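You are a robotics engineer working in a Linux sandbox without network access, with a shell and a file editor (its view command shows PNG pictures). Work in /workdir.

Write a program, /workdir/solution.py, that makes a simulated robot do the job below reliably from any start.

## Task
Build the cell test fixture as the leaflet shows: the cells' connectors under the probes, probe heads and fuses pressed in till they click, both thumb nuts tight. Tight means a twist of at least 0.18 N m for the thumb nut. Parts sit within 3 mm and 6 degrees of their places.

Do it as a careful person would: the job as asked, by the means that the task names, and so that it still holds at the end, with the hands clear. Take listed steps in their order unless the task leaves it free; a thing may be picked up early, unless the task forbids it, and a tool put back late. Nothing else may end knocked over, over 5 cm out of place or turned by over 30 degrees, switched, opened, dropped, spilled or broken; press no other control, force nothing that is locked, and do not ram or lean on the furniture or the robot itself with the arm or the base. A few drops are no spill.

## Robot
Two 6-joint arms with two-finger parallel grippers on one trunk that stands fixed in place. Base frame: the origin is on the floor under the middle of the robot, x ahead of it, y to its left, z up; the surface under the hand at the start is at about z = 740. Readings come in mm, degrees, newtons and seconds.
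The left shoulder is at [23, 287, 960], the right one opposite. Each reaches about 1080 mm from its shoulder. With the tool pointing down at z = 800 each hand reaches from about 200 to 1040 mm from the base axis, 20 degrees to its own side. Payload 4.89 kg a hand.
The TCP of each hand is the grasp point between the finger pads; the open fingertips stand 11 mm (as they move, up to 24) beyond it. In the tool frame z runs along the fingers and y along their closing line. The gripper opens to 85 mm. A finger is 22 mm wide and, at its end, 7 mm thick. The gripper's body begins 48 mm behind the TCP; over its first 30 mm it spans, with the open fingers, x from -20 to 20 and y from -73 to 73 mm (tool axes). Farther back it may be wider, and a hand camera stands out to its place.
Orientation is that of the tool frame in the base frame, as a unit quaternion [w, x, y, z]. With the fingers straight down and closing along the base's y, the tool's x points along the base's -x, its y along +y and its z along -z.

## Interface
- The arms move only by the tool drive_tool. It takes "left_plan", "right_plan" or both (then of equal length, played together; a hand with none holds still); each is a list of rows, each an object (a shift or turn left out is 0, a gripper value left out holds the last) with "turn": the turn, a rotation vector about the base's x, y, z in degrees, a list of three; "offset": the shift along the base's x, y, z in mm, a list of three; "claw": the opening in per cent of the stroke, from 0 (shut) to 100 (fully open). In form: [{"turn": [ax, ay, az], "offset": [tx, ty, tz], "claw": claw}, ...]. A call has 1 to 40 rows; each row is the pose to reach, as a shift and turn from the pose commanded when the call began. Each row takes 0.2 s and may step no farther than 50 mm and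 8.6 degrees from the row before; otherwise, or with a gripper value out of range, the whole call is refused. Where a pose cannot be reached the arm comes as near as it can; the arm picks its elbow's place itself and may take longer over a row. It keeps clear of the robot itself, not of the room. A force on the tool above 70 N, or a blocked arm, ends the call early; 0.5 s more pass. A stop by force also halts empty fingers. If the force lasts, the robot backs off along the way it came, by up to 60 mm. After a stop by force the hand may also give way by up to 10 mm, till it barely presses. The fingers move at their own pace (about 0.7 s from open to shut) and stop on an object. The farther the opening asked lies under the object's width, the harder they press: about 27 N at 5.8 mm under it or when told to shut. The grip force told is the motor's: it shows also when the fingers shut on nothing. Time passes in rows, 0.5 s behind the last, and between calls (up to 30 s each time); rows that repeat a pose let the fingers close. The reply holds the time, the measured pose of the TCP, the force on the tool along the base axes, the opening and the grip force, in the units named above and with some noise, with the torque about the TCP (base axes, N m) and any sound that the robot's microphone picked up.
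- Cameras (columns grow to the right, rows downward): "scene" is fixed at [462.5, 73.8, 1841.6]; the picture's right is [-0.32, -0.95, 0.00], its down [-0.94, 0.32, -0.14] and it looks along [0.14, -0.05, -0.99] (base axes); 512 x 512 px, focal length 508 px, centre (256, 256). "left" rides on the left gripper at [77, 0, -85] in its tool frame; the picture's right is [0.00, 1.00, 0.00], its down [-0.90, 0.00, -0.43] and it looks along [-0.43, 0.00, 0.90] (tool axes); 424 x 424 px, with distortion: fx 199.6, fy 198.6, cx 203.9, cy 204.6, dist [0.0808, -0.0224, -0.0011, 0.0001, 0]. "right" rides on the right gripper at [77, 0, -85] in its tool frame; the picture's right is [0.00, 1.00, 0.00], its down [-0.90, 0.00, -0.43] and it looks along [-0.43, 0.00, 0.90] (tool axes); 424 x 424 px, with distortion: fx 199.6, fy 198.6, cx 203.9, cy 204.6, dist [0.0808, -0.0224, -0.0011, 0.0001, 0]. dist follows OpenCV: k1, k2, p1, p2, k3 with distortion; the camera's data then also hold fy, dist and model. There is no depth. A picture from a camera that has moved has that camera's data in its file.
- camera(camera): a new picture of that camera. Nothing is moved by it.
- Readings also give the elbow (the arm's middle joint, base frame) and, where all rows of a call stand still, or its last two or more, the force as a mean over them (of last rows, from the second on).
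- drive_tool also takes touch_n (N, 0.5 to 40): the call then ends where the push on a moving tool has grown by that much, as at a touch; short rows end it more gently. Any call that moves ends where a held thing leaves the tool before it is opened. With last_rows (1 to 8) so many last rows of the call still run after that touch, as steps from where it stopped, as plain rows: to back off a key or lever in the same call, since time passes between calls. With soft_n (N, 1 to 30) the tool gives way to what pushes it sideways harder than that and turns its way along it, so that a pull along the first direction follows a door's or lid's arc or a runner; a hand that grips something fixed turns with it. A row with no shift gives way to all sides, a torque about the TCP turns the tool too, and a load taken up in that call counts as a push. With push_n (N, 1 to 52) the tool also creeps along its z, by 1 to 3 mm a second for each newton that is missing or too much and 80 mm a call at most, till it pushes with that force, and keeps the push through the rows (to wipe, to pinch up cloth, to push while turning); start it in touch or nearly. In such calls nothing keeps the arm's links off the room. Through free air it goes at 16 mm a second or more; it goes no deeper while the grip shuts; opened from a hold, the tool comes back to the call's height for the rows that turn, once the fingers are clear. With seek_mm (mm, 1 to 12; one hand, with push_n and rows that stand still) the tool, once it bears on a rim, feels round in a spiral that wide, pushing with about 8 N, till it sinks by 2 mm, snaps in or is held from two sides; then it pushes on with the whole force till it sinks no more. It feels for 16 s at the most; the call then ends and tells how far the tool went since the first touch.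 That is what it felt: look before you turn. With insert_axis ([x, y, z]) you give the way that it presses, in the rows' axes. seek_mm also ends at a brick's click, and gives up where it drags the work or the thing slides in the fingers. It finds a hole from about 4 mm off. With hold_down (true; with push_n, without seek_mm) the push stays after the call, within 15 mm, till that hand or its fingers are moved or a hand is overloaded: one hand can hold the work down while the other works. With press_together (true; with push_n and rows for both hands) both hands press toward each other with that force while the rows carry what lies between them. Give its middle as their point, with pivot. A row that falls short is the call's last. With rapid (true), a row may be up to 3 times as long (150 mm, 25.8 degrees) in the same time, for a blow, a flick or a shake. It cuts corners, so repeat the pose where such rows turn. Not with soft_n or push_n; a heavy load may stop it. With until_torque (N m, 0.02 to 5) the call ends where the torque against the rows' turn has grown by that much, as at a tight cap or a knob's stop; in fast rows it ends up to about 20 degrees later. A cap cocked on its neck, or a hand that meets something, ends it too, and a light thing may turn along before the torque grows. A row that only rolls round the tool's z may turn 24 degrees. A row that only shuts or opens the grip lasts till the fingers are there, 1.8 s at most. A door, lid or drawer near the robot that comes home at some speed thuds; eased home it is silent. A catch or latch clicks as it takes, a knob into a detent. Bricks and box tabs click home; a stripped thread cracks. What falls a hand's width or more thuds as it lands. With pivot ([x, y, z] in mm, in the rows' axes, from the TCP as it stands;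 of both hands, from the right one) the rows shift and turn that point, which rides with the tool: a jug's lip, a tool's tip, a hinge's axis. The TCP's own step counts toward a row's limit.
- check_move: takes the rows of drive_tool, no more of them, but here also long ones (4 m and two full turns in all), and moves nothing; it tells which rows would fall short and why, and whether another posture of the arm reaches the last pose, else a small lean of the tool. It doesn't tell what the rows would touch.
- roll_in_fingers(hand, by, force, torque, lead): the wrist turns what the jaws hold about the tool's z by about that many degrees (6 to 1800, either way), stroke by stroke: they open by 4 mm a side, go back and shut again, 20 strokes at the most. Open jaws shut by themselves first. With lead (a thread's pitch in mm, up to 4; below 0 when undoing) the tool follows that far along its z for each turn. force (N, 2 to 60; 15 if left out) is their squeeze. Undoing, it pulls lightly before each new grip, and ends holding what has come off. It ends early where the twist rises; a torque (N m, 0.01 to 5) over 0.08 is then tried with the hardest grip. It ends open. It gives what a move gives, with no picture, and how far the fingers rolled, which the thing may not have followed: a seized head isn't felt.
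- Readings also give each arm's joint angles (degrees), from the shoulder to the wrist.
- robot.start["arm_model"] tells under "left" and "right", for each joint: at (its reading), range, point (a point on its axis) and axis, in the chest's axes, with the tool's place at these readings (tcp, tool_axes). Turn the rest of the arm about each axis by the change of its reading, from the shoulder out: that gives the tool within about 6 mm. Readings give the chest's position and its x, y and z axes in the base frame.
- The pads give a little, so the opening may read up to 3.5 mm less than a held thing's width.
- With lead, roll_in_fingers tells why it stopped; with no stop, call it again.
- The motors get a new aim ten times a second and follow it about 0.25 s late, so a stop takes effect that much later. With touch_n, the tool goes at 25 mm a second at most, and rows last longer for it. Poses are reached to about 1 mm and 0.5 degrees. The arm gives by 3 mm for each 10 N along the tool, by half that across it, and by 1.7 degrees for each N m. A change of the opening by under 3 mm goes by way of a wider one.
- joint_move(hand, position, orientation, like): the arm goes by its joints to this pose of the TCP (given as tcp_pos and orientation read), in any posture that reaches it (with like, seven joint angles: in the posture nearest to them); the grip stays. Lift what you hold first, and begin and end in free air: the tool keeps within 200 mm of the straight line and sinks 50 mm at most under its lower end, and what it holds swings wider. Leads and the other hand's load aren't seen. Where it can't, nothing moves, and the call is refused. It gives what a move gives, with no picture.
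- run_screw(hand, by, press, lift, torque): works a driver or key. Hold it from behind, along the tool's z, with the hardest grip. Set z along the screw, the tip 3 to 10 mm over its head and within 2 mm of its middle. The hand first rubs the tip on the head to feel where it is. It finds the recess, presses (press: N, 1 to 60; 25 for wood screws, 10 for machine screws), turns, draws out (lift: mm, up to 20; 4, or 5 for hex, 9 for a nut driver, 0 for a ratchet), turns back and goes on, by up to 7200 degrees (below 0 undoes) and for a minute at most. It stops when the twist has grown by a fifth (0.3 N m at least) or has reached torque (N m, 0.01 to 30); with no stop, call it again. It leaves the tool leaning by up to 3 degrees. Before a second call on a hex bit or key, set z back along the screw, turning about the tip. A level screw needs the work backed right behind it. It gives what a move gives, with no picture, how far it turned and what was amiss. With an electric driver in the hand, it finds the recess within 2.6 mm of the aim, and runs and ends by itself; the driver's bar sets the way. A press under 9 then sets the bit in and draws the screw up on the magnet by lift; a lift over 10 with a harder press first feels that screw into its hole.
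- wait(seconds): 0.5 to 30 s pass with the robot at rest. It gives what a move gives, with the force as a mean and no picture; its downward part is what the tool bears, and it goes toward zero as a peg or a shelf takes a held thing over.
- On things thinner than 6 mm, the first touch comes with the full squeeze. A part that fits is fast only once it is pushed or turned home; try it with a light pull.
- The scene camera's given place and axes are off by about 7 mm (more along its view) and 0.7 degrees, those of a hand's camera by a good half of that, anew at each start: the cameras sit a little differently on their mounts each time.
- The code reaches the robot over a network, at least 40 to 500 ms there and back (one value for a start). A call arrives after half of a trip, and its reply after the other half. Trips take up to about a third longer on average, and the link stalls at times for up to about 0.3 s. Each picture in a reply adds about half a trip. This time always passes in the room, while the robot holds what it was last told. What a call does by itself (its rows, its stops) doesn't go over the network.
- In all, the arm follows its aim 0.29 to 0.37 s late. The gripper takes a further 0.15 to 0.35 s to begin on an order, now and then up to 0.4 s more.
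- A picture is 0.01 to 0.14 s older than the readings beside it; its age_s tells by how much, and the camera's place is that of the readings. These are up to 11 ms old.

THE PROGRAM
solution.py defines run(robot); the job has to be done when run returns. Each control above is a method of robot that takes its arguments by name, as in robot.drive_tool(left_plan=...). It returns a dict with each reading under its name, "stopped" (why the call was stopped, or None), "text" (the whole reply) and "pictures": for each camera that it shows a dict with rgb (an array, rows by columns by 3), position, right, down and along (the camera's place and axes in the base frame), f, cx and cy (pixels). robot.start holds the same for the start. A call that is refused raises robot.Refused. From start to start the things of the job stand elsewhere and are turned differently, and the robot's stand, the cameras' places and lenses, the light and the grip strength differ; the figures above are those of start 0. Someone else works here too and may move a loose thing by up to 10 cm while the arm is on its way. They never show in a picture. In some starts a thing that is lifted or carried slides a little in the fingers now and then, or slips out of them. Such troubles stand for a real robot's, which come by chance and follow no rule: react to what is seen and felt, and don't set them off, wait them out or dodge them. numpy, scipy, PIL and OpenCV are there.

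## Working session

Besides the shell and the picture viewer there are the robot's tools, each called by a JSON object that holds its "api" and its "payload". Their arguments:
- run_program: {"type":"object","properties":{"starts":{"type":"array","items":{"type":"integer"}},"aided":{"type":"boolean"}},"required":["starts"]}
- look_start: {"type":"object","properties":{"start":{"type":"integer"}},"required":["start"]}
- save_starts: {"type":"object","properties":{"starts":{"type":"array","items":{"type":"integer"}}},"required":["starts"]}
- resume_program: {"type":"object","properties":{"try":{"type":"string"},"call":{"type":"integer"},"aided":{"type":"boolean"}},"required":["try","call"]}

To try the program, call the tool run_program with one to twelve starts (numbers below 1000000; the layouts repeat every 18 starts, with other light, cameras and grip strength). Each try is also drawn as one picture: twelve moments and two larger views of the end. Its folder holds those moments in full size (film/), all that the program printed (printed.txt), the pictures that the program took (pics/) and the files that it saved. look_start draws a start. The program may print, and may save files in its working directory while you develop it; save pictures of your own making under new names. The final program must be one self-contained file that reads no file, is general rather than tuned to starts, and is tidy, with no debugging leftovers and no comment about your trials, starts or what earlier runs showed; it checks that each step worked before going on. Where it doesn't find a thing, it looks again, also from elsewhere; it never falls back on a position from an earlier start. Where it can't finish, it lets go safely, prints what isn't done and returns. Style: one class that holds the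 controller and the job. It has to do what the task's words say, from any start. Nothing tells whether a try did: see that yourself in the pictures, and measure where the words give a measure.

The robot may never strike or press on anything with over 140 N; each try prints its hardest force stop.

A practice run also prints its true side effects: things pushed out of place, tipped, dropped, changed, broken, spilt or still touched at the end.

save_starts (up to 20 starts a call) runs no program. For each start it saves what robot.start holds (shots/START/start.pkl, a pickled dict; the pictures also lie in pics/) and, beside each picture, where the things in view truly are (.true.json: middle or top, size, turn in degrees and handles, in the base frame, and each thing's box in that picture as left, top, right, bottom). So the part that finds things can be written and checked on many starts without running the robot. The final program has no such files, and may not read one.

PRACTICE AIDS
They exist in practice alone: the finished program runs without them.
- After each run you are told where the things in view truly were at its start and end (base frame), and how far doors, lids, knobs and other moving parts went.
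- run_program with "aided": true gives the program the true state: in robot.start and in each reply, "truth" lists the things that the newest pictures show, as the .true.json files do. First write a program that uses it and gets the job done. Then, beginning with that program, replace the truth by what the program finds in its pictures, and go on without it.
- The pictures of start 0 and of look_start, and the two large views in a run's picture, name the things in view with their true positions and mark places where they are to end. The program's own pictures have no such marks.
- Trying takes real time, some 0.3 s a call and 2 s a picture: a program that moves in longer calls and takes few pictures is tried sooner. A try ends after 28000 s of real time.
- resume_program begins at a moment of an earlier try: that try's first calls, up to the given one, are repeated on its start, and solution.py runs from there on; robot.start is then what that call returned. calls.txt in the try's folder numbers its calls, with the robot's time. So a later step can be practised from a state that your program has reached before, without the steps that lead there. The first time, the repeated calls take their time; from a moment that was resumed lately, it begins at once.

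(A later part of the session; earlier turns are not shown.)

{"api": "run_program", "payload": {"starts": [18,19,20,21,22,23,24,25,26], "aided": true}}

```text
start 18: the program crashed; ended at 44 s after 28 calls; force stops 0; side effects: none; picture: runs/008_start18/film.png
truly, at the start (base frame, mm): fixture base middle [605.0, 306.0, 776.0], turned -16.0 degrees; long cell nest middle [676.0, 465.0, 747.0], turned 88.0 degrees; long reference cell middle [827.0, 406.0, 756.0], turned -11.0 degrees; short cell nest middle [558.0, 132.0, 747.0], turned 98.0 degrees; short reference cell middle [811.0, 321.0, 756.0], turned -11.0 degrees; probe bar middle [764.0, 113.0, 749.0], turned 30.0 degrees; spacer sleeve middle [541.0, -158.0, 753.0], turned 35.0 degrees; clamp bush middle [841.0, -232.0, 745.0], turned -94.0 degrees; spacer sleeve middle [540.0, 13.0, 753.0], turned -10.0 degrees; clamp bush middle [791.0, -321.0, 745.0], turned -72.0 degrees; thumb nut middle [562.0, -232.0, 750.0], turned -87.0 degrees; probe head middle [520.0, -30.0, 759.0], turned 38.0 degrees; thumb nut middle [834.0, -180.0, 750.0], turned 47.0 degrees; probe head middle [739.0, -8.0, 759.0], turned 48.0 degrees; red fuse plug middle [698.0, -175.0, 755.0], turned 177.0 degrees; yellow fuse plug middle [681.0, -314.0, 755.0], turned 150.0 degrees
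truly, at the end (base frame, mm): fixture base middle [605.0, 306.0, 776.0], turned -16.0 degrees; long cell nest middle [676.0, 465.0, 747.0], turned 88.0 degrees; long reference cell middle [827.0, 406.0, 756.0], turned -11.0 degrees; short cell nest middle [558.0, 132.0, 747.0], turned 98.0 degrees; short reference cell middle [811.0, 321.0, 756.0], turned -11.0 degrees; probe bar middle [764.0, 113.0, 749.0], turned 30.0 degrees; spacer sleeve middle [541.0, -158.0, 753.0], turned 35.0 degrees; clamp bush middle [841.0, -232.0, 745.0], turned -94.0 degrees; spacer sleeve middle [540.0, 13.0, 753.0], turned -10.0 degrees; thumb nut middle [562.0, -232.0, 750.0], turned -87.0 degrees; probe head middle [520.0, -30.0, 759.0], turned 38.0 degrees; thumb nut middle [834.0, -180.0, 750.0], turned 47.0 degrees; probe head middle [739.0, -8.0, 759.0], turned 48.0 degrees; red fuse plug middle [698.0, -175.0, 755.0], turned 177.0 degrees; yellow fuse plug middle [681.0, -314.0, 755.0], turned 150.0 degrees; parts holder middle [650.0, -185.0, 753.0], turned -90.0 degrees
move right [ 430. -480. 1020.] err [ 0.9 -0.5  0.8] [ 0.11 -0.11  0.  ] None F [-0.2, -0.7, -0.5] w 85.5 0.1
move left [ 430.  480. 1020.] err [ 4.5 -3.  -2. ] [-0.11 -0.11  0.  ] None F [-0.1, -1.0, 0.9] w 85.1 0.1
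move left [560. 430. 960.] err [-2.5  2.2  3.6] [0.   0.11 0.  ] None F [0.0, 0.1, -0.2] w 85.1 0.0
move left [820. 430. 960.] err [-3.5  1.5 -4. ] [ 0.    0.11 -0.11] None F [0.5, 0.7, 0.2] w 85.1 0.1
move left [800. 130. 960.] err [-0.2 -2.   6.1] [0. 0. 0.] None F [0.3, -0.4, 0.4] w 85.1 0.2
move left [560. 130. 960.] err [ 0.1  2.6 -3.8] [ 0.   -0.11  0.  ] None F [0.8, -1.1, -0.3] w 85.1 0.1
move left [605. 306. 880.] err [ 1.1 -0.7 -0.8] [0.25 0.06 0.02] None F [0.5, -0.5, 0.0] w 85.1 0.1
move left [605. 306. 850.] err [ 0.8 -1.3  0.6] [0.23 0.   0.23] None F [0.8, 0.0, 0.1] w 85.1 0.1
move left [605. 306. 880.] err [-1.4  1.  -0.3] [ 0.41 -0.05 -0.18] None F [0.3, 0.3, -0.7] w 85.1 0.0
move left [605. 306. 920.] err [0.7 0.  0.1] [ 0.23 -0.11  0.23] None F [0.2, -0.1, 0.1] w 85.1 0.0
move left [ 430.  480. 1020.] err [-2.7  0.5 -1.1] [ 0.11  0.   -0.34] None F [-0.5, -0.3, 1.1] w 85.1 0.1
move right [ 560. -430.  960.] err [-2.2  1.8 -1.3] [0.   0.11 0.  ] None F [-0.4, 0.0, 0.1] w 85.5 0.0
move right [ 820. -430.  960.] err [ 2.3 -1.8  1.1] [0.   0.11 0.  ] None F [-0.8, 0.2, 0.0] w 85.5 0.0
move right [ 800. -130.  960.] err [3.2 0.2 1. ] [-0.11  0.    0.  ] None F [-0.1, -0.1, -0.8] w 85.5 0.0
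move right [ 560. -130.  960.] err [-2.7  2.6  0.5] [ 0.11 -0.23  0.  ] None F [-0.3, -0.2, 0.5] w 85.5 0.1
Traceback (most recent call last):
  File "solution.py", line 46, in run
    t=thing('fixture base' if h=='left' else 'parts holder'); c=np.array(t['centre'][:2])
                                                                         ~^^^^^^^^^^
TypeError: 'NoneType' object is not subscriptable

start 19: the program crashed; ended at 47 s after 28 calls; force stops 0; side effects: none; picture: runs/008_start19/film.png
truly, at the start (base frame, mm): fixture base middle [651.0, 126.0, 776.0], turned 80.0 degrees; long cell nest middle [1048.0, 386.0, 747.0], turned 22.0 degrees; long reference cell middle [884.0, 433.0, 756.0], turned 4.0 degrees; short cell nest middle [625.0, 348.0, 747.0], turned -76.0 degrees; short reference cell middle [890.0, 347.0, 756.0], turned 4.0 degrees; probe bar middle [884.0, 100.0, 749.0], turned -86.0 degrees; spacer sleeve middle [895.0, -66.0, 753.0], turned -75.0 degrees; clamp bush middle [621.0, -244.0, 745.0], turned -21.0 degrees; spacer sleeve middle [736.0, -43.0, 753.0], turned 119.0 degrees; clamp bush middle [841.0, -204.0, 745.0], turned 124.0 degrees; thumb nut middle [967.0, -299.0, 750.0], turned 77.0 degrees; probe head middle [845.0, -99.0, 759.0], turned -71.0 degrees; thumb nut middle [659.0, -337.0, 750.0], turned 22.0 degrees; probe head middle [789.0, 49.0, 759.0], turned -121.0 degrees; red fuse plug middle [971.0, -171.0, 755.0], turned 55.0 degrees; yellow fuse plug middle [677.0, -228.0, 755.0], turned 61.0 degrees
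truly, at the end (base frame, mm): fixture base middle [651.0, 126.0, 776.0], turned 80.0 degrees; long cell nest middle [1048.0, 386.0, 747.0], turned 22.0 degrees; long reference cell middle [884.0, 433.0, 756.0], turned 4.0 degrees; short cell nest middle [625.0, 348.0, 747.0], turned -76.0 degrees; short reference cell middle [890.0, 347.0, 756.0], turned 4.0 degrees; probe bar middle [884.0, 100.0, 749.0], turned -86.0 degrees; spacer sleeve middle [895.0, -66.0, 753.0], turned -75.0 degrees; clamp bush middle [621.0, -244.0, 745.0], turned -21.0 degrees; spacer sleeve middle [736.0, -43.0, 753.0], turned 119.0 degrees; clamp bush middle [841.0, -204.0, 745.0], turned 124.0 degrees; thumb nut middle [967.0, -299.0, 750.0], turned 77.0 degrees; probe head middle [845.0, -99.0, 759.0], turned -71.0 degrees; thumb nut middle [659.0, -337.0, 750.0], turned 22.0 degrees; probe head middle [789.0, 49.0, 759.0], turned -121.0 degrees; red fuse plug middle [971.0, -171.0, 755.0], turned 55.0 degrees; yellow fuse plug middle [677.0, -228.0, 755.0], turned 61.0 degrees
move right [ 430. -480. 1020.] err [-1.8  1.  -1.4] [ 0.   -0.11  0.  ] None F [0.4, 0.0, -0.1] w 85.1 0.1
move left [ 430.  480. 1020.] err [-2.  -0.2 -0.2] [-0.11 -0.11  0.  ] None F [-0.2, 0.1, -0.4] w 85.3 0.2
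move left [560. 430. 960.] err [1.9 0.9 1.2] [0. 0. 0.] None F [-0.1, -0.8, -0.2] w 85.3 0.0
move left [820. 430. 960.] err [ 1.5 -0.8 -1.2] [0. 0. 0.] None F [-0.2, 0.0, 0.1] w 85.3 0.0
move left [800. 130. 960.] err [-1.5  1.   2.4] [0. 0. 0.] None F [-0.4, 0.7, -0.6] w 85.3 0.2
move left [560. 130. 960.] err [-0.6  1.2 -1.2] [ 0.   -0.11  0.  ] None F [-0.3, -0.4, 0.7] w 85.3 0.0
move left [651. 126. 880.] err [ 1.2 -1.9 -1.5] [ 0.09  0.07 -0.14] None F [0.0, 0.4, -0.7] w 85.3 0.0
move left [651. 126. 850.] err [-0.7 -0.2  0.4] [ 0.34  0.23 -0.11] None F [0.5, -0.4, -0.3] w 85.3 0.1
move left [651. 126. 880.] err [ 0.1  0.1 -0.2] [ 0.01 -0.16  0.39] None F [-0.4, 0.9, 0.1] w 85.3 0.0
move left [651. 126. 920.] err [ 0.8 -0.2  0.2] [-0.23 -0.11 -0.11] None F [-0.1, 0.0, 0.3] w 85.3 0.1
move left [ 430.  480. 1020.] err [-0.1  0.9  1.4] [ 0.11 -0.11 -0.11] None F [-0.3, -0.2, -0.7] w 85.3 0.0
move right [ 560. -430.  960.] err [-0.2 -1.6  1.4] [0.   0.11 0.  ] None F [0.1, 0.2, 0.0] w 85.1 0.2
move right [ 820. -430.  960.] err [ 0.6  1.8 -1.8] [0. 0. 0.] None F [0.1, -0.4, 0.0] w 85.1 0.0
move right [ 800. -130.  960.] err [ 0.4 -1.6  2.3] [-0.11  0.    0.  ] None F [1.0, -1.6, 0.7] w 85.1 0.0
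move right [ 560. -130.  960.] err [-0.3  0.3 -0.7] [ 0.   -0.11  0.  ] None F [-0.2, -1.1, 0.0] w 85.1 0.0
Traceback (most recent call last):
  File "solution.py", line 46, in run
    t=thing('fixture base' if h=='left' else 'parts holder'); c=np.array(t['centre'][:2])
                                                                         ~^^^^^^^^^^
TypeError: 'NoneType' object is not subscriptable

start 20: the program ran to its end; ended at 72 s after 37 calls; force stops 0; side effects: none; picture: runs/008_start20/film.png
truly, at the start (base frame, mm): fixture base middle [715.0, 227.0, 776.0], turned 86.0 degrees; long cell nest middle [726.0, 478.0, 747.0], turned -154.0 degrees; long reference cell middle [870.0, 460.0, 756.0], turned 3.0 degrees; short cell nest middle [993.0, 551.0, 747.0], turned 58.0 degrees; short reference cell middle [875.0, 374.0, 756.0], turned 3.0 degrees; probe bar middle [873.0, 138.0, 749.0], turned -104.0 degrees; spacer sleeve middle [557.0, 183.0, 753.0], turned -109.0 degrees; clamp bush middle [497.0, 54.0, 745.0], turned -144.0 degrees; spacer sleeve middle [600.0, 171.0, 753.0], turned -74.0 degrees; clamp bush middle [884.0, -133.0, 745.0], turned 111.0 degrees; thumb nut middle [836.0, -83.0, 750.0], turned 6.0 degrees; probe head middle [764.0, -142.0, 759.0], turned -67.0 degrees; thumb nut middle [704.0, -270.0, 750.0], turned -59.0 degrees; probe head middle [856.0, -31.0, 759.0], turned 52.0 degrees; red fuse plug middle [660.0, 37.0, 755.0], turned -76.0 degrees; yellow fuse plug middle [612.0, 58.0, 755.0], turned 100.0 degrees
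truly, at the end (base frame, mm): fixture base middle [715.0, 227.0, 776.0], turned 86.0 degrees; long cell nest middle [726.0, 478.0, 747.0], turned -154.0 degrees; long reference cell middle [870.0, 460.0, 756.0], turned 3.0 degrees; short cell nest middle [993.0, 551.0, 747.0], turned 58.0 degrees; short reference cell middle [875.0, 374.0, 756.0], turned 3.0 degrees; probe bar middle [873.0, 138.0, 749.0], turned -104.0 degrees; spacer sleeve middle [557.0, 183.0, 753.0], turned -109.0 degrees; spacer sleeve middle [600.0, 171.0, 753.0], turned -74.0 degrees; clamp bush middle [884.0, -133.0, 745.0], turned 111.0 degrees; thumb nut middle [836.0, -83.0, 750.0], turned 6.0 degrees; probe head middle [856.0, -31.0, 759.0], turned 52.0 degrees; red fuse plug middle [660.0, 37.0, 755.0], turned -76.0 degrees; yellow fuse plug middle [612.0, 58.0, 755.0], turned 100.0 degrees
move right [ 430. -480. 1020.] err [-0.2 -2.   0.9] [ 0.11 -0.11  0.  ] None F [-0.5, 0.3, -0.2] w 85.5 0.1
move left [ 430.  480. 1020.] err [ 1.1 -1.4  0. ] [ 0.   -0.11  0.  ] None F [-0.8, 0.1, 0.4] w 85.1 0.1
move left [560. 430. 960.] err [-2.4  1.9 -0.1] [0.   0.11 0.  ] None F [0.5, -0.4, -0.2] w 85.1 0.1
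move left [820. 430. 960.] err [-0.8 -0.7  2.1] [0.   0.11 0.  ] None F [0.1, 0.1, -0.2] w 85.1 0.0
move left [800. 130. 960.] err [ 0.9 -1.2 -1.5] [0. 0. 0.] None F [0.3, -0.2, 0.2] w 85.1 0.0
move left [560. 130. 960.] err [-1.7  2.9  1.9] [0. 0. 0.] None F [0.1, 0.6, -0.5] w 85.1 0.1
move left [715. 227. 880.] err [ 2.2  0.  -3. ] [-0.06  0.25  0.02] None F [0.2, -0.3, 0.1] w 85.1 0.0
move left [715. 227. 850.] err [ 0.7 -1.   0.6] [ 0.11  0.23 -0.11] None F [0.6, -0.7, 0.9] w 85.1 0.1
move left [715. 227. 880.] err [-0.4 -0.2 -0.1] [0.06 0.25 0.14] None F [-0.3, 0.8, -0.4] w 85.1 0.0
move left [715. 227. 920.] err [ 0.5 -0.8  0.8] [ 0.11 -0.23  0.  ] None F [-0.3, -0.5, 0.5] w 85.1 0.1
move left [ 430.  480. 1020.] err [ 0.1  5.3 -2.4] [-0.34  0.    0.  ] None F [0.3, 0.5, -0.2] w 85.1 0.0
move right [ 560. -430.  960.] err [ 2.2  4.1 -0.2] [0. 0. 0.] None F [-0.1, 0.0, 0.1] w 85.5 0.2
move right [ 820. -430.  960.] err [-1.3 -0.9 -1.6] [0. 0. 0.] None F [0.2, 0.5, 0.3] w 85.5 0.2
move right [ 800. -130.  960.] err [-2.9 -1.8 -3.4] [0. 0. 0.] None F [-0.8, -0.3, -0.7] w 85.5 0.1
move right [ 560. -130.  960.] err [-1.6 -2.1  2.7] [ 0.   -0.11  0.  ] None F [-0.5, 0.5, -0.4] w 85.5 0.1
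move right [700. -85. 880.] err [4.3 2.1 2.1] [-0.01 -0.16 -0.14] None F [0.3, 0.4, 0.0] w 85.5 0.0
move right [700. -85. 850.] err [ 0.4  1.  -1.1] [0.11 0.23 0.34] None F [-1.0, -0.8, 0.3] w 85.5 0.1
move right [700. -85. 880.] err [-1.  -0.5 -0.2] [ 0.25 -0.06 -0.1 ] None F [-0.4, -0.7, 0.6] w 85.5 0.1
move right [700. -85. 920.] err [0.4 0.  0.3] [-0.11  0.23 -0.34] None F [0.5, -0.2, 0.8] w 85.5 0.0
move right [ 430. -480. 1020.] err [-3.6 -1.  -1.7] [-0.11 -0.11  0.11] None F [-0.7, 0.5, -0.9] w 85.5 0.1

start 21: the program crashed; ended at 53 s after 28 calls; force stops 0; side effects: none; picture: runs/008_start21/film.png
truly, at the start (base frame, mm): fixture base middle [653.0, 140.0, 776.0], turned -90.0 degrees; long cell nest middle [595.0, 436.0, 747.0], turned -167.0 degrees; long reference cell middle [768.0, 454.0, 756.0], turned -10.0 degrees; short cell nest middle [471.0, 149.0, 747.0], turned -21.0 degrees; short reference cell middle [753.0, 369.0, 756.0], turned -10.0 degrees; probe bar middle [765.0, 134.0, 749.0], turned -85.0 degrees; spacer sleeve middle [765.0, -163.0, 753.0], turned 71.0 degrees; clamp bush middle [687.0, -50.0, 745.0], turned 170.0 degrees; spacer sleeve middle [722.0, -8.0, 753.0], turned -170.0 degrees; clamp bush middle [918.0, -86.0, 745.0], turned -15.0 degrees; thumb nut middle [738.0, -229.0, 750.0], turned -29.0 degrees; probe head middle [477.0, 44.0, 759.0], turned 11.0 degrees; thumb nut middle [455.0, -166.0, 750.0], turned 160.0 degrees; probe head middle [719.0, -112.0, 759.0], turned -43.0 degrees; red fuse plug middle [645.0, -39.0, 755.0], turned 57.0 degrees; yellow fuse plug middle [580.0, -283.0, 755.0], turned -143.0 degrees
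truly, at the end (base frame, mm): fixture base middle [653.0, 140.0, 776.0], turned -90.0 degrees; long cell nest middle [595.0, 436.0, 747.0], turned -167.0 degrees; long reference cell middle [768.0, 454.0, 756.0], turned -10.0 degrees; short cell nest middle [471.0, 149.0, 747.0], turned -21.0 degrees; short reference cell middle [753.0, 369.0, 756.0], turned -10.0 degrees; probe bar middle [765.0, 134.0, 749.0], turned -85.0 degrees; spacer sleeve middle [765.0, -163.0, 753.0], turned 71.0 degrees; clamp bush middle [687.0, -50.0, 745.0], turned 170.0 degrees; spacer sleeve middle [722.0, -8.0, 753.0], turned -170.0 degrees; clamp bush middle [918.0, -86.0, 745.0], turned -15.0 degrees; thumb nut middle [738.0, -229.0, 750.0], turned -29.0 degrees; probe head middle [477.0, 44.0, 759.0], turned 11.0 degrees; thumb nut middle [455.0, -166.0, 750.0], turned 160.0 degrees; probe head middle [719.0, -112.0, 759.0], turned -43.0 degrees; red fuse plug middle [645.0, -39.0, 755.0], turned 57.0 degrees; yellow fuse plug middle [580.0, -283.0, 755.0], turned -143.0 degrees
move right [ 430. -480. 1020.] err [-1.4  0.7  0.4] [0.   0.11 0.  ] None F [-0.6, 0.4, -0.1] w 85.1 0.1
move left [ 430.  480. 1020.] err [-1.9  2.8  1.9] [-0.11 -0.11  0.  ] None F [-0.2, 0.5, -0.2] w 85.4 0.0
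move left [560. 430. 960.] err [ 1.6 -1.6 -2.9] [0. 0. 0.] None F [-0.1, -0.1, -0.4] w 85.4 0.0
move left [820. 430. 960.] err [-0.3 -1.1  2.9] [0.   0.11 0.  ] None F [-0.1, 0.4, 0.1] w 85.4 0.2
move left [800. 130. 960.] err [ 0.6  1.  -1.3] [0. 0. 0.] None F [0.7, -0.2, -0.1] w 85.4 0.0
move left [560. 130. 960.] err [ 0.6 -0.7 -0.2] [ 0.   -0.11  0.  ] None F [0.2, -0.2, 0.3] w 85.4 0.0
move left [653. 140. 880.] err [-1.7  0.2 -1. ] [ 0.    0.   -0.23] None F [0.3, -1.0, 0.1] w 85.4 0.0
move left [653. 140. 850.] err [ 0.9 -0.1  0.7] [0.11 0.11 0.11] None F [-0.3, -0.1, 0.3] w 85.4 0.1
move left [653. 140. 880.] err [ 0.3 -0.1 -0.4] [-0.09  0.07 -0.1 ] None F [0.7, -0.9, 0.1] w 85.4 0.2
move left [653. 140. 920.] err [-0.2  0.4  1. ] [-0.11  0.    0.23] None F [-0.1, -0.6, 0.8] w 85.4 0.1
move left [ 430.  480. 1020.] err [ 0.1 -0.1 -0.1] [-0.23 -0.11  0.34] None F [-0.1, 0.3, -0.9] w 85.4 0.1
move right [ 560. -430.  960.] err [ 0.4 -0.2 -0.2] [0.11 0.   0.  ] None F [-1.0, -0.4, -0.9] w 85.1 0.1
move right [ 820. -430.  960.] err [ 1.1 -2.3 -1.1] [0.11 0.   0.  ] None F [0.0, 0.4, 0.4] w 85.1 0.1
move right [ 800. -130.  960.] err [-0.3  2.3 -1.6] [-0.23 -0.11  0.  ] None F [-0.2, -0.2, 0.1] w 85.1 0.0
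move right [ 560. -130.  960.] err [-1.   0.1  1.9] [ 0.23  0.   -0.11] None F [0.3, -0.1, 0.2] w 85.1 0.1
Traceback (most recent call last):
  File "solution.py", line 46, in run
    t=thing('fixture base' if h=='left' else 'parts holder'); c=np.array(t['centre'][:2])
                                                                         ~^^^^^^^^^^
TypeError: 'NoneType' object is not subscriptable

start 22: the program ran to its end; ended at 63 s after 37 calls; force stops 0; side effects: none; picture: runs/008_start22/film.png
truly, at the start (base frame, mm): fixture base middle [703.0, 140.0, 776.0], turned -90.0 degrees; long cell nest middle [625.0, 314.0, 747.0], turned 72.0 degrees; long reference cell middle [763.0, 480.0, 756.0], turned 1.0 degrees; short cell nest middle [644.0, 456.0, 747.0], turned 113.0 degrees; short reference cell middle [765.0, 394.0, 756.0], turned 1.0 degrees; probe bar middle [822.0, 74.0, 749.0], turned -89.0 degrees; spacer sleeve middle [603.0, 21.0, 753.0], turned -148.0 degrees; clamp bush middle [797.0, -275.0, 745.0], turned 64.0 degrees; spacer sleeve middle [544.0, -61.0, 753.0], turned 119.0 degrees; clamp bush middle [715.0, -190.0, 745.0], turned 164.0 degrees; thumb nut middle [712.0, -56.0, 750.0], turned 74.0 degrees; probe head middle [696.0, -136.0, 759.0], turned -23.0 degrees; thumb nut middle [742.0, -317.0, 750.0], turned 133.0 degrees; probe head middle [582.0, -288.0, 759.0], turned -63.0 degrees; red fuse plug middle [894.0, -117.0, 755.0], turned 73.0 degrees; yellow fuse plug middle [819.0, -251.0, 755.0], turned 115.0 degrees
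truly, at the end (base frame, mm): fixture base middle [703.0, 140.0, 776.0], turned -90.0 degrees; long cell nest middle [625.0, 314.0, 747.0], turned 72.0 degrees; long reference cell middle [763.0, 480.0, 756.0], turned 1.0 degrees; short cell nest middle [644.0, 456.0, 747.0], turned 113.0 degrees; short reference cell middle [765.0, 394.0, 756.0], turned 1.0 degrees; probe bar middle [822.0, 74.0, 749.0], turned -89.0 degrees; spacer sleeve middle [603.0, 21.0, 753.0], turned -148.0 degrees; clamp bush middle [797.0, -275.0, 745.0], turned 64.0 degrees; spacer sleeve middle [544.0, -61.0, 753.0], turned 119.0 degrees; clamp bush middle [715.0, -190.0, 745.0], turned 164.0 degrees; thumb nut middle [712.0, -56.0, 750.0], turned 74.0 degrees; probe head middle [696.0, -136.0, 759.0], turned -23.0 degrees; thumb nut middle [742.0, -317.0, 750.0], turned 133.0 degrees; probe head middle [582.0, -288.0, 759.0], turned -63.0 degrees; red fuse plug middle [894.0, -117.0, 755.0], turned 73.0 degrees; yellow fuse plug middle [819.0, -251.0, 755.0], turned 115.0 degrees
move right [ 430. -480. 1020.] err [-0.7  0.6 -0.7] [ 0.11 -0.11  0.  ] None F [0.1, 0.1, 0.7] w 85.3 0.1
move left [ 430.  480. 1020.] err [-0.1 -0.1  0.5] [-0.11 -0.11  0.  ] None F [-0.8, 0.1, -0.1] w 85.3 0.0
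move left [560. 430. 960.] err [-0.7  0.2 -0.9] [0. 0. 0.] None F [1.4, 0.2, -0.3] w 85.3 0.1
move left [820. 430. 960.] err [ 0.6 -0.2 -0.1] [0.   0.11 0.  ] None F [-0.4, 0.3, -0.9] w 85.3 0.0
move left [800. 130. 960.] err [ 0.  -0.5  0.3] [0. 0. 0.] None F [-0.3, 0.2, -0.2] w 85.3 0.2
move left [560. 130. 960.] err [0.9 1.4 0.5] [ 0.   -0.11  0.  ] None F [0.5, 0.1, -0.2] w 85.3 0.0
move left [703. 140. 880.] err [-1.1 -1.2 -0.1] [-0.01 -0.16 -0.14] None F [0.1, 0.5, 0.1] w 85.3 0.0
move left [703. 140. 850.] err [0.8 0.2 0.1] [0.23 0.11 0.34] None F [-0.6, -0.3, 1.0] w 85.3 0.2
move left [703. 140. 880.] err [-0.2  0.6 -0.5] [ 0.01 -0.16 -0.34] None F [0.2, -0.3, -0.4] w 85.3 0.0
move left [703. 140. 920.] err [-0.1 -0.5  0.2] [-0.34 -0.11  0.11] None F [0.5, 0.3, -0.1] w 85.3 0.0
move left [ 430.  480. 1020.] err [-0.1  0.5 -1.1] [ 0.   -0.11  0.11] None F [-0.1, 0.2, 0.2] w 85.3 0.0
move right [ 560. -430.  960.] err [0.5 0.1 0.8] [0.   0.11 0.  ] None F [-0.3, 0.2, 0.3] w 85.3 0.0
move right [ 820. -430.  960.] err [ 0.3 -1.  -0.6] [0.   0.11 0.  ] None F [-0.7, -0.4, 0.0] w 85.3 0.0
move right [ 800. -130.  960.] err [0.5 1.5 1.1] [0. 0. 0.] None F [-0.3, -0.8, -0.6] w 85.3 0.0
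move right [ 560. -130.  960.] err [-0.5 -1.7 -0.6] [ 0.   -0.34  0.  ] None F [-0.6, -1.0, 0.3] w 85.3 0.1
move right [ 650. -135.  880.] err [0.3 0.1 0.1] [ 0.07 -0.09 -0.14] None F [0.2, 0.2, -0.5] w 85.3 0.1
move right [ 650. -135.  850.] err [-0.7  0.8  0.2] [0.   0.11 0.23] None F [1.0, -0.3, -0.7] w 85.3 0.0
move right [ 650. -135.  880.] err [-0.3  0.   0.7] [ 0.09 -0.07 -0.02] None F [-0.2, -0.8, 0.8] w 85.3 0.0
move right [ 650. -135.  920.] err [ 0.4 -0.3 -0.5] [ 0.34  0.   -0.23] None F [0.5, 0.6, -0.6] w 85.3 0.0
move right [ 430. -480. 1020.] err [ 0.2 -0.3 -0.4] [-0.23 -0.11 -0.11] None F [-0.1, 0.9, -1.1] w 85.3 0.0

start 23: the program crashed; ended at 47 s after 28 calls; force stops 0; side effects: none; picture: runs/008_start23/film.png
truly, at the start (base frame, mm): fixture base middle [782.0, 204.0, 776.0], turned 78.0 degrees; long cell nest middle [815.0, 564.0, 747.0], turned 86.0 degrees; long reference cell middle [946.0, 459.0, 756.0], turned -1.0 degrees; short cell nest middle [782.0, 391.0, 747.0], turned 22.0 degrees; short reference cell middle [944.0, 373.0, 756.0], turned -1.0 degrees; probe bar middle [954.0, 168.0, 749.0], turned -106.0 degrees; spacer sleeve middle [957.0, -110.0, 753.0], turned 1.0 degrees; clamp bush middle [678.0, 18.0, 745.0], turned -39.0 degrees; spacer sleeve middle [611.0, 176.0, 753.0], turned -92.0 degrees; clamp bush middle [860.0, -169.0, 745.0], turned 150.0 degrees; thumb nut middle [667.0, -172.0, 750.0], turned -135.0 degrees; probe head middle [638.0, 79.0, 759.0], turned 103.0 degrees; thumb nut middle [809.0, -44.0, 750.0], turned 70.0 degrees; probe head middle [888.0, 3.0, 759.0], turned -74.0 degrees; red fuse plug middle [811.0, 18.0, 755.0], turned -31.0 degrees; yellow fuse plug middle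 [731.0, -242.0, 755.0], turned -116.0 degrees
truly, at the end (base frame, mm): fixture base middle [782.0, 204.0, 776.0], turned 78.0 degrees; long cell nest middle [815.0, 564.0, 747.0], turned 86.0 degrees; long reference cell middle [946.0, 459.0, 756.0], turned -1.0 degrees; short cell nest middle [782.0, 391.0, 747.0], turned 22.0 degrees; short reference cell middle [944.0, 373.0, 756.0], turned -1.0 degrees; probe bar middle [954.0, 168.0, 749.0], turned -106.0 degrees; spacer sleeve middle [957.0, -110.0, 753.0], turned 1.0 degrees; clamp bush middle [678.0, 18.0, 745.0], turned -39.0 degrees; spacer sleeve middle [611.0, 176.0, 753.0], turned -92.0 degrees; clamp bush middle [860.0, -169.0, 745.0], turned 150.0 degrees; thumb nut middle [667.0, -172.0, 750.0], turned -135.0 degrees; probe head middle [638.0, 79.0, 759.0], turned 103.0 degrees; thumb nut middle [809.0, -44.0, 750.0], turned 70.0 degrees; probe head middle [888.0, 3.0, 759.0], turned -74.0 degrees; red fuse plug middle [811.0, 18.0, 755.0], turned -31.0 degrees; yellow fuse plug middle [731.0, -242.0, 755.0], turned -116.0 degrees
move right [ 430. -480. 1020.] err [ 0.3 -1.4  0.7] [0.11 0.   0.  ] None F [0.9, -0.5, -0.6] w 85.0 0.1
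move left [ 430.  480. 1020.] err [0.8 0.5 0.6] [-0.11  0.    0.  ] None F [0.6, 0.6, -0.4] w 85.2 0.1
move left [560. 430. 960.] err [-1.1  0.   0.3] [0.   0.11 0.  ] None F [-0.8, 1.1, -0.3] w 85.2 0.1
move left [820. 430. 960.] err [-0.1  0.3 -1.7] [0.   0.11 0.  ] None F [-1.1, 0.1, -0.4] w 85.2 0.1
move left [800. 130. 960.] err [ 1.5 -0.4  0.2] [0. 0. 0.] None F [0.2, -0.2, -0.3] w 85.2 0.1
move left [560. 130. 960.] err [-1.   0.5  0.3] [0. 0. 0.] None F [0.1, -1.1, 0.0] w 85.2 0.0
move left [782. 204. 880.] err [-0.7 -0.1  0.3] [-0.25 -0.06 -0.14] None F [-0.8, 0.2, 1.0] w 85.2 0.1
move left [782. 204. 850.] err [0.5 0.2 0.4] [ 0.23 -0.23  0.11] None F [0.1, 0.4, 1.1] w 85.2 0.0
move left [782. 204. 880.] err [ 0.5 -0.3 -0.6] [-0.13 -0.34  0.14] None F [-0.8, 0.0, -0.9] w 85.2 0.0
move left [782. 204. 920.] err [-0.1  0.1 -0.2] [0.   0.11 0.  ] None F [0.7, 0.5, -0.1] w 85.2 0.0
move left [ 430.  480. 1020.] err [-1.3 -0.3  0. ] [-0.11  0.    0.  ] None F [-0.7, 0.8, -0.1] w 85.2 0.1
move right [ 560. -430.  960.] err [-0.3  1.8 -1.1] [0. 0. 0.] None F [-0.6, 0.2, 0.0] w 85.0 0.0
move right [ 820. -430.  960.] err [-0.6 -0.7  0.2] [0.   0.11 0.  ] None F [0.3, -0.2, -0.6] w 85.0 0.1
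move right [ 800. -130.  960.] err [ 0.4  1.7 -0.4] [0. 0. 0.] None F [0.1, -0.4, -0.5] w 85.0 0.1
move right [ 560. -130.  960.] err [-0.3 -1.9  1.3] [0. 0. 0.] None F [0.0, 0.5, 0.4] w 85.0 0.1
Traceback (most recent call last):
  File "solution.py", line 46, in run
    t=thing('fixture base' if h=='left' else 'parts holder'); c=np.array(t['centre'][:2])
                                                                         ~^^^^^^^^^^
TypeError: 'NoneType' object is not subscriptable

start 24: the program crashed; ended at 43 s after 28 calls; force stops 0; side effects: none; picture: runs/008_start24/film.png
truly, at the start (base frame, mm): fixture base middle [573.0, 33.0, 776.0], turned 92.0 degrees; long cell nest middle [567.0, 316.0, 747.0], turned -4.0 degrees; long reference cell middle [822.0, 298.0, 756.0], turned -3.0 degrees; short cell nest middle [612.0, 199.0, 747.0], turned 6.0 degrees; short reference cell middle [817.0, 212.0, 756.0], turned -3.0 degrees; probe bar middle [840.0, 12.0, 749.0], turned -90.0 degrees; spacer sleeve middle [651.0, -149.0, 753.0], turned 142.0 degrees; clamp bush middle [800.0, -340.0, 745.0], turned -166.0 degrees; spacer sleeve middle [776.0, -257.0, 753.0], turned 165.0 degrees; clamp bush middle [794.0, -155.0, 745.0], turned -139.0 degrees; thumb nut middle [764.0, -447.0, 750.0], turned 143.0 degrees; probe head middle [775.0, 56.0, 759.0], turned -129.0 degrees; thumb nut middle [754.0, -105.0, 750.0], turned 8.0 degrees; probe head middle [689.0, 29.0, 759.0], turned -25.0 degrees; red fuse plug middle [832.0, -392.0, 755.0], turned -166.0 degrees; yellow fuse plug middle [579.0, -135.0, 755.0], turned 10.0 degrees
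truly, at the end (base frame, mm): fixture base middle [573.0, 33.0, 776.0], turned 92.0 degrees; long cell nest middle [567.0, 316.0, 747.0], turned -4.0 degrees; long reference cell middle [822.0, 298.0, 756.0], turned -3.0 degrees; short cell nest middle [612.0, 199.0, 747.0], turned 6.0 degrees; short reference cell middle [817.0, 212.0, 756.0], turned -3.0 degrees; probe bar middle [840.0, 12.0, 749.0], turned -90.0 degrees; spacer sleeve middle [651.0, -149.0, 753.0], turned 142.0 degrees; clamp bush middle [800.0, -340.0, 745.0], turned -166.0 degrees; spacer sleeve middle [776.0, -257.0, 753.0], turned 165.0 degrees; clamp bush middle [794.0, -155.0, 745.0], turned -139.0 degrees; thumb nut middle [764.0, -447.0, 750.0], turned 143.0 degrees; probe head middle [775.0, 56.0, 759.0], turned -129.0 degrees; thumb nut middle [754.0, -105.0, 750.0], turned 8.0 degrees; probe head middle [689.0, 29.0, 759.0], turned -25.0 degrees; red fuse plug middle [832.0, -392.0, 755.0], turned -166.0 degrees; yellow fuse plug middle [579.0, -135.0, 755.0], turned 10.0 degrees
move right [ 430. -480. 1020.] err [3.4 0.5 0. ] [ 0.   -0.11  0.  ] None F [1.1, 0.2, 0.3] w 85.3 0.1
move left [ 430.  480. 1020.] err [ 0.1  2.1 -0.5] [-0.11 -0.11  0.  ] None F [0.5, 0.5, -0.8] w 85.2 0.0
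move left [560. 430. 960.] err [-3.3 -0.4 -3.7] [0. 0. 0.] None F [-1.0, -0.6, 1.2] w 85.2 0.0
move left [820. 430. 960.] err [ 2.9 -1.3  1.4] [0.   0.11 0.  ] None F [-0.5, 0.1, 1.1] w 85.2 0.1
move left [800. 130. 960.] err [-0.3 -0.5  3.4] [0. 0. 0.] None F [-0.8, -0.4, -0.3] w 85.2 0.2
move left [560. 130. 960.] err [3.4 4.  3.5] [ 0.   -0.11  0.  ] None F [0.3, -0.5, -0.4] w 85.2 0.0
move left [573.  33. 880.] err [-2.6 -4.5 -4.8] [ 0.15 -0.18  0.18] None F [0.2, 0.5, -0.5] w 85.2 0.1
move left [573.  33. 850.] err [-0.9  0.1  1.3] [-0.11  0.   -0.34] None F [-0.1, -2.0, 0.8] w 85.2 0.1
move left [573.  33. 880.] err [ 0.1  0.8 -1.1] [ 0.01 -0.16 -0.02] None F [0.0, -0.5, 0.5] w 85.2 0.0
move left [573.  33. 920.] err [0.2 0.  0.5] [ 0.23 -0.23  0.  ] None F [0.8, 0.0, 0.1] w 85.2 0.1
move left [ 430.  480. 1020.] err [-0.2 -1.1  0.7] [-0.23  0.    0.11] None F [-0.8, 0.1, -0.7] w 85.2 0.1
move right [ 560. -430.  960.] err [-3.6  0.2 -0.5] [0. 0. 0.] None F [-0.1, 0.6, 0.9] w 85.3 0.1
move right [ 820. -430.  960.] err [ 2.9  3.4 -1.4] [0.   0.11 0.  ] None F [-0.1, -0.6, -0.5] w 85.3 0.0
move right [ 800. -130.  960.] err [-1.3 -3.7  3.7] [-0.11  0.    0.  ] None F [0.1, 0.0, -0.3] w 85.3 0.1
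move right [ 560. -130.  960.] err [-0.8  5.3 -3. ] [ 0.   -0.11  0.  ] None F [-0.8, 0.5, -0.3] w 85.3 0.0
Traceback (most recent call last):
  File "solution.py", line 46, in run
    t=thing('fixture base' if h=='left' else 'parts holder'); c=np.array(t['centre'][:2])
                                                                         ~^^^^^^^^^^
TypeError: 'NoneType' object is not subscriptable

start 25: the program ran to its end; ended at 59 s after 37 calls; force stops 0; side effects: none; picture: runs/008_start25/film.png
truly, at the start (base frame, mm): fixture base middle [564.0, 70.0, 776.0], turned -178.0 degrees; long cell nest middle [631.0, 402.0, 747.0], turned -149.0 degrees; long reference cell middle [758.0, 349.0, 756.0], turned -3.0 degrees; short cell nest middle [469.0, 227.0, 747.0], turned -165.0 degrees; short reference cell middle [754.0, 264.0, 756.0], turned -3.0 degrees; probe bar middle [755.0, -53.0, 749.0], turned -97.0 degrees; spacer sleeve middle [757.0, 84.0, 753.0], turned -19.0 degrees; clamp bush middle [655.0, -178.0, 745.0], turned 115.0 degrees; spacer sleeve middle [681.0, -91.0, 753.0], turned 118.0 degrees; clamp bush middle [935.0, -298.0, 745.0], turned 62.0 degrees; thumb nut middle [825.0, -287.0, 750.0], turned 15.0 degrees; probe head middle [791.0, -417.0, 759.0], turned -126.0 degrees; thumb nut middle [681.0, -38.0, 750.0], turned -160.0 degrees; probe head middle [748.0, -203.0, 759.0], turned -157.0 degrees; red fuse plug middle [700.0, 45.0, 755.0], turned -72.0 degrees; yellow fuse plug middle [737.0, -366.0, 755.0], turned 66.0 degrees
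truly, at the end (base frame, mm): fixture base middle [564.0, 70.0, 776.0], turned -178.0 degrees; long cell nest middle [631.0, 402.0, 747.0], turned -149.0 degrees; long reference cell middle [758.0, 349.0, 756.0], turned -3.0 degrees; short cell nest middle [469.0, 227.0, 747.0], turned -165.0 degrees; short reference cell middle [754.0, 264.0, 756.0], turned -3.0 degrees; probe bar middle [755.0, -53.0, 749.0], turned -97.0 degrees; spacer sleeve middle [757.0, 84.0, 753.0], turned -19.0 degrees; clamp bush middle [655.0, -178.0, 745.0], turned 115.0 degrees; spacer sleeve middle [681.0, -91.0, 753.0], turned 118.0 degrees; clamp bush middle [935.0, -298.0, 745.0], turned 62.0 degrees; thumb nut middle [825.0, -287.0, 750.0], turned 15.0 degrees; probe head middle [791.0, -417.0, 759.0], turned -126.0 degrees; thumb nut middle [681.0, -38.0, 750.0], turned -160.0 degrees; probe head middle [748.0, -203.0, 759.0], turned -157.0 degrees; red fuse plug middle [700.0, 45.0, 755.0], turned -72.0 degrees; yellow fuse plug middle [737.0, -366.0, 755.0], turned 66.0 degrees
move right [ 430. -480. 1020.] err [-0.8  2.3 -1.2] [ 0.11 -0.11  0.  ] None F [0.3, 0.9, 0.0] w 85.4 0.0
move left [ 430.  480. 1020.] err [-1.5  3.  -2.2] [-0.11 -0.11  0.  ] None F [0.2, 0.1, 0.7] w 85.1 0.1
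move left [560. 430. 960.] err [ 3.3 -2.4  2.4] [0.   0.11 0.  ] None F [-1.5, -0.3, 0.3] w 85.1 0.1
move left [820. 430. 960.] err [ 0.9 -2.4  0.1] [0. 0. 0.] None F [0.4, -0.2, -1.1] w 85.1 0.1
move left [800. 130. 960.] err [-2.9  0.1  0.7] [0. 0. 0.] None F [0.3, -0.1, -0.1] w 85.1 0.0
move left [560. 130. 960.] err [ 0.   4.6 -2.3] [0. 0. 0.] None F [-0.2, -0.3, 0.6] w 85.1 0.1
move left [564.  70. 880.] err [-0.8 -3.8  0.9] [0.01 0.16 0.1 ] None F [0.2, -1.0, -0.3] w 85.1 0.1
move left [564.  70. 850.] err [1.4 0.7 0.7] [ 0.34  0.23 -0.23] None F [1.4, -0.2, -0.2] w 85.1 0.0
move left [564.  70. 880.] err [-0.2  0.7  0.7] [ 0.16  0.01 -0.02] None F [0.5, 0.3, 0.5] w 85.1 0.0
move left [564.  70. 920.] err [ 0.1 -0.2 -0.5] [-0.11  0.    0.23] None F [0.3, 0.2, 0.1] w 85.1 0.1
move left [ 430.  480. 1020.] err [-1.   0.7 -0.7] [-0.23 -0.11 -0.23] None F [-0.1, -0.3, -0.1] w 85.1 0.0
move right [ 560. -430.  960.] err [ 0.7 -0.4 -2.4] [0.   0.11 0.  ] None F [-0.4, -0.5, -0.2] w 85.4 0.0
move right [ 820. -430.  960.] err [ 1.7 -1.3  2.6] [0.   0.11 0.  ] None F [0.0, 0.1, -0.5] w 85.4 0.1
move right [ 800. -130.  960.] err [-2.8 -1.9  0.2] [-0.11  0.    0.  ] None F [1.0, 0.3, -0.3] w 85.4 0.0
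move right [ 560. -130.  960.] err [4.9 0.6 1.3] [ 0.11 -0.23  0.  ] None F [-0.1, -1.4, -0.6] w 85.4 0.1
move right [ 600. -235.  880.] err [-5.   3.8 -0.1] [ 0.07 -0.09  0.18] None F [-0.1, 0.2, 0.3] w 85.4 0.1
move right [ 600. -235.  850.] err [ 1.  -3.1  1. ] [-0.11  0.   -0.11] None F [0.6, -0.1, -0.3] w 85.4 0.0
move right [ 600. -235.  880.] err [-0.2  0.6 -1.1] [ 0.25 -0.06 -0.02] None F [-0.4, -0.6, -0.2] w 85.4 0.0
move right [ 600. -235.  920.] err [-0.9  0.   0.2] [ 0.23 -0.11  0.  ] None F [0.4, 0.1, -0.3] w 85.4 0.0
move right [ 430. -480. 1020.] err [ 2.5 -0.1 -4.2] [0.   0.11 0.  ] None F [-0.1, -0.1, 0.3] w 85.4 0.0

start 26: the program crashed; ended at 45 s after 28 calls; force stops 0; side effects: none; picture: runs/008_start26/film.png
truly, at the start (base frame, mm): fixture base middle [689.0, -43.0, 776.0], turned -175.0 degrees; long cell nest middle [628.0, 129.0, 747.0], turned 88.0 degrees; long reference cell middle [822.0, 320.0, 756.0], turned 10.0 degrees; short cell nest middle [654.0, 217.0, 747.0], turned -19.0 degrees; short reference cell middle [836.0, 236.0, 756.0], turned 10.0 degrees; probe bar middle [853.0, 14.0, 749.0], turned 80.0 degrees; spacer sleeve middle [675.0, -514.0, 753.0], turned -19.0 degrees; clamp bush middle [775.0, -170.0, 745.0], turned -32.0 degrees; spacer sleeve middle [561.0, -282.0, 753.0], turned 141.0 degrees; clamp bush middle [988.0, -277.0, 745.0], turned -124.0 degrees; thumb nut middle [480.0, -339.0, 750.0], turned -56.0 degrees; probe head middle [764.0, -376.0, 759.0], turned 111.0 degrees; thumb nut middle [788.0, -266.0, 750.0], turned 102.0 degrees; probe head middle [583.0, -228.0, 759.0], turned 18.0 degrees; red fuse plug middle [855.0, -348.0, 755.0], turned 118.0 degrees; yellow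 fuse plug middle [723.0, -198.0, 755.0], turned 93.0 degrees
truly, at the end (base frame, mm): fixture base middle [689.0, -43.0, 776.0], turned -175.0 degrees; long cell nest middle [628.0, 129.0, 747.0], turned 88.0 degrees; long reference cell middle [822.0, 320.0, 756.0], turned 10.0 degrees; short cell nest middle [654.0, 217.0, 747.0], turned -19.0 degrees; short reference cell middle [836.0, 236.0, 756.0], turned 10.0 degrees; probe bar middle [853.0, 14.0, 749.0], turned 80.0 degrees; spacer sleeve middle [675.0, -514.0, 753.0], turned -19.0 degrees; clamp bush middle [775.0, -170.0, 745.0], turned -32.0 degrees; spacer sleeve middle [561.0, -282.0, 753.0], turned 141.0 degrees; clamp bush middle [988.0, -277.0, 745.0], turned -124.0 degrees; thumb nut middle [480.0, -339.0, 750.0], turned -56.0 degrees; probe head middle [764.0, -376.0, 759.0], turned 111.0 degrees; thumb nut middle [788.0, -266.0, 750.0], turned 102.0 degrees; probe head middle [583.0, -228.0, 759.0], turned 18.0 degrees; red fuse plug middle [855.0, -348.0, 755.0], turned 118.0 degrees; yellow fuse plug middle [723.0, -198.0, 755.0], turned 93.0 degrees
move right [ 430. -480. 1020.] err [-2.6  1.7 -1.1] [ 0.   -0.11  0.  ] None F [0.3, 0.4, -0.4] w 85.3 0.0
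move left [ 430.  480. 1020.] err [0.5 0.  1.3] [-0.11  0.    0.  ] None F [-0.7, 0.1, -0.3] w 85.2 0.1
move left [560. 430. 960.] err [ 1.   0.  -1.1] [0. 0. 0.] None F [0.3, -0.7, 0.3] w 85.2 0.1
move left [820. 430. 960.] err [-4.1  0.5 -2.1] [0. 0. 0.] None F [0.3, -0.2, 1.5] w 85.2 0.0
move left [800. 130. 960.] err [ 0.6 -0.3  2.2] [0. 0. 0.] None F [0.3, 0.0, -0.3] w 85.2 0.1
move left [560. 130. 960.] err [1.8 1.8 0.1] [ 0.   -0.11  0.  ] None F [-0.3, 0.2, -1.2] w 85.2 0.1
move left [689. -43. 880.] err [ 0.3 -2.5 -0.9] [ 0.06 -0.25  0.18] None F [0.0, 0.8, -0.7] w 85.2 0.2
move left [689. -43. 850.] err [0.5 1.2 0.4] [ 0.    0.11 -0.11] None F [0.2, -0.5, 0.7] w 85.2 0.1
move left [689. -43. 880.] err [-0.8  0.3  0.1] [-0.07 -0.09 -0.1 ] None F [-0.6, 0.7, -0.2] w 85.2 0.1
move left [689. -43. 920.] err [ 0.6 -0.5  0.1] [0.   0.   0.23] None F [0.0, -0.5, -0.1] w 85.2 0.0
move left [ 430.  480. 1020.] err [ 0.6 -0.3 -0.1] [-0.23 -0.11 -0.34] None F [-0.8, 0.4, 0.3] w 85.2 0.0
move right [ 560. -430.  960.] err [ 1.2 -0.9  1.2] [0.   0.11 0.  ] None F [-0.3, 0.7, 0.4] w 85.3 0.1
move right [ 820. -430.  960.] err [0.2 0.3 0.4] [0. 0. 0.] None F [0.1, 0.0, -0.7] w 85.3 0.1
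move right [ 800. -130.  960.] err [ 0.4 -3.8  0.7] [0. 0. 0.] None F [-0.4, -0.3, -1.1] w 85.3 0.0
move right [ 560. -130.  960.] err [-1.1  2.7 -0.3] [0. 0. 0.] None F [0.0, -0.3, 0.2] w 85.3 0.0
Traceback (most recent call last):
  File "solution.py", line 46, in run
    t=thing('fixture base' if h=='left' else 'parts holder'); c=np.array(t['centre'][:2])
                                                                         ~^^^^^^^^^^
TypeError: 'NoneType' object is not subscriptable
```

```bash
cd /workdir; cat > tmp/data.py <<'E'
import json,glob,cv2,numpy as np,os,re
def load(run):
    out=[]
    for f in sorted(glob.glob(run+'/pics/*.png')):
        p=json.load(open(f[:-4]+'.json')); p={k:(np.array(v,float) if isinstance(v,list) else v) for k,v in p.items()}
        p['rgb']=np.ascontiguousarray(cv2.imread(f)[...,::-1]); p['hand']=os.path.basename(f)[4:-4]; p['n']=int(os.path.basename(f)[:3]); out.append(p)
    return out
def truth(start):
    T={}
    for c in ['scene','left','right']:
        for t in json.load(open(f'/workdir/shots/{start%18}/pics/000_{c}.true.json'))['things']:
            T[(t['name'],tuple(t['centre']))]=t
    return list(T.values())
E
python3 - <<'E'
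import sys; sys.path.insert(0,'tmp')
from data import *
rows=[]
for s in (18,19,23,24):
    L=load(f'runs/008_start{s}'); L=[p for p in L if p['n']>0 and p['hand']!='scene']
    rows.append(np.hstack([L[i]['rgb'][:300] for i in (1,2,3,10)]))
cv2.imwrite('tmp/a.png',np.vstack(rows)[...,::-1])
E
```

```text
(no output)
```

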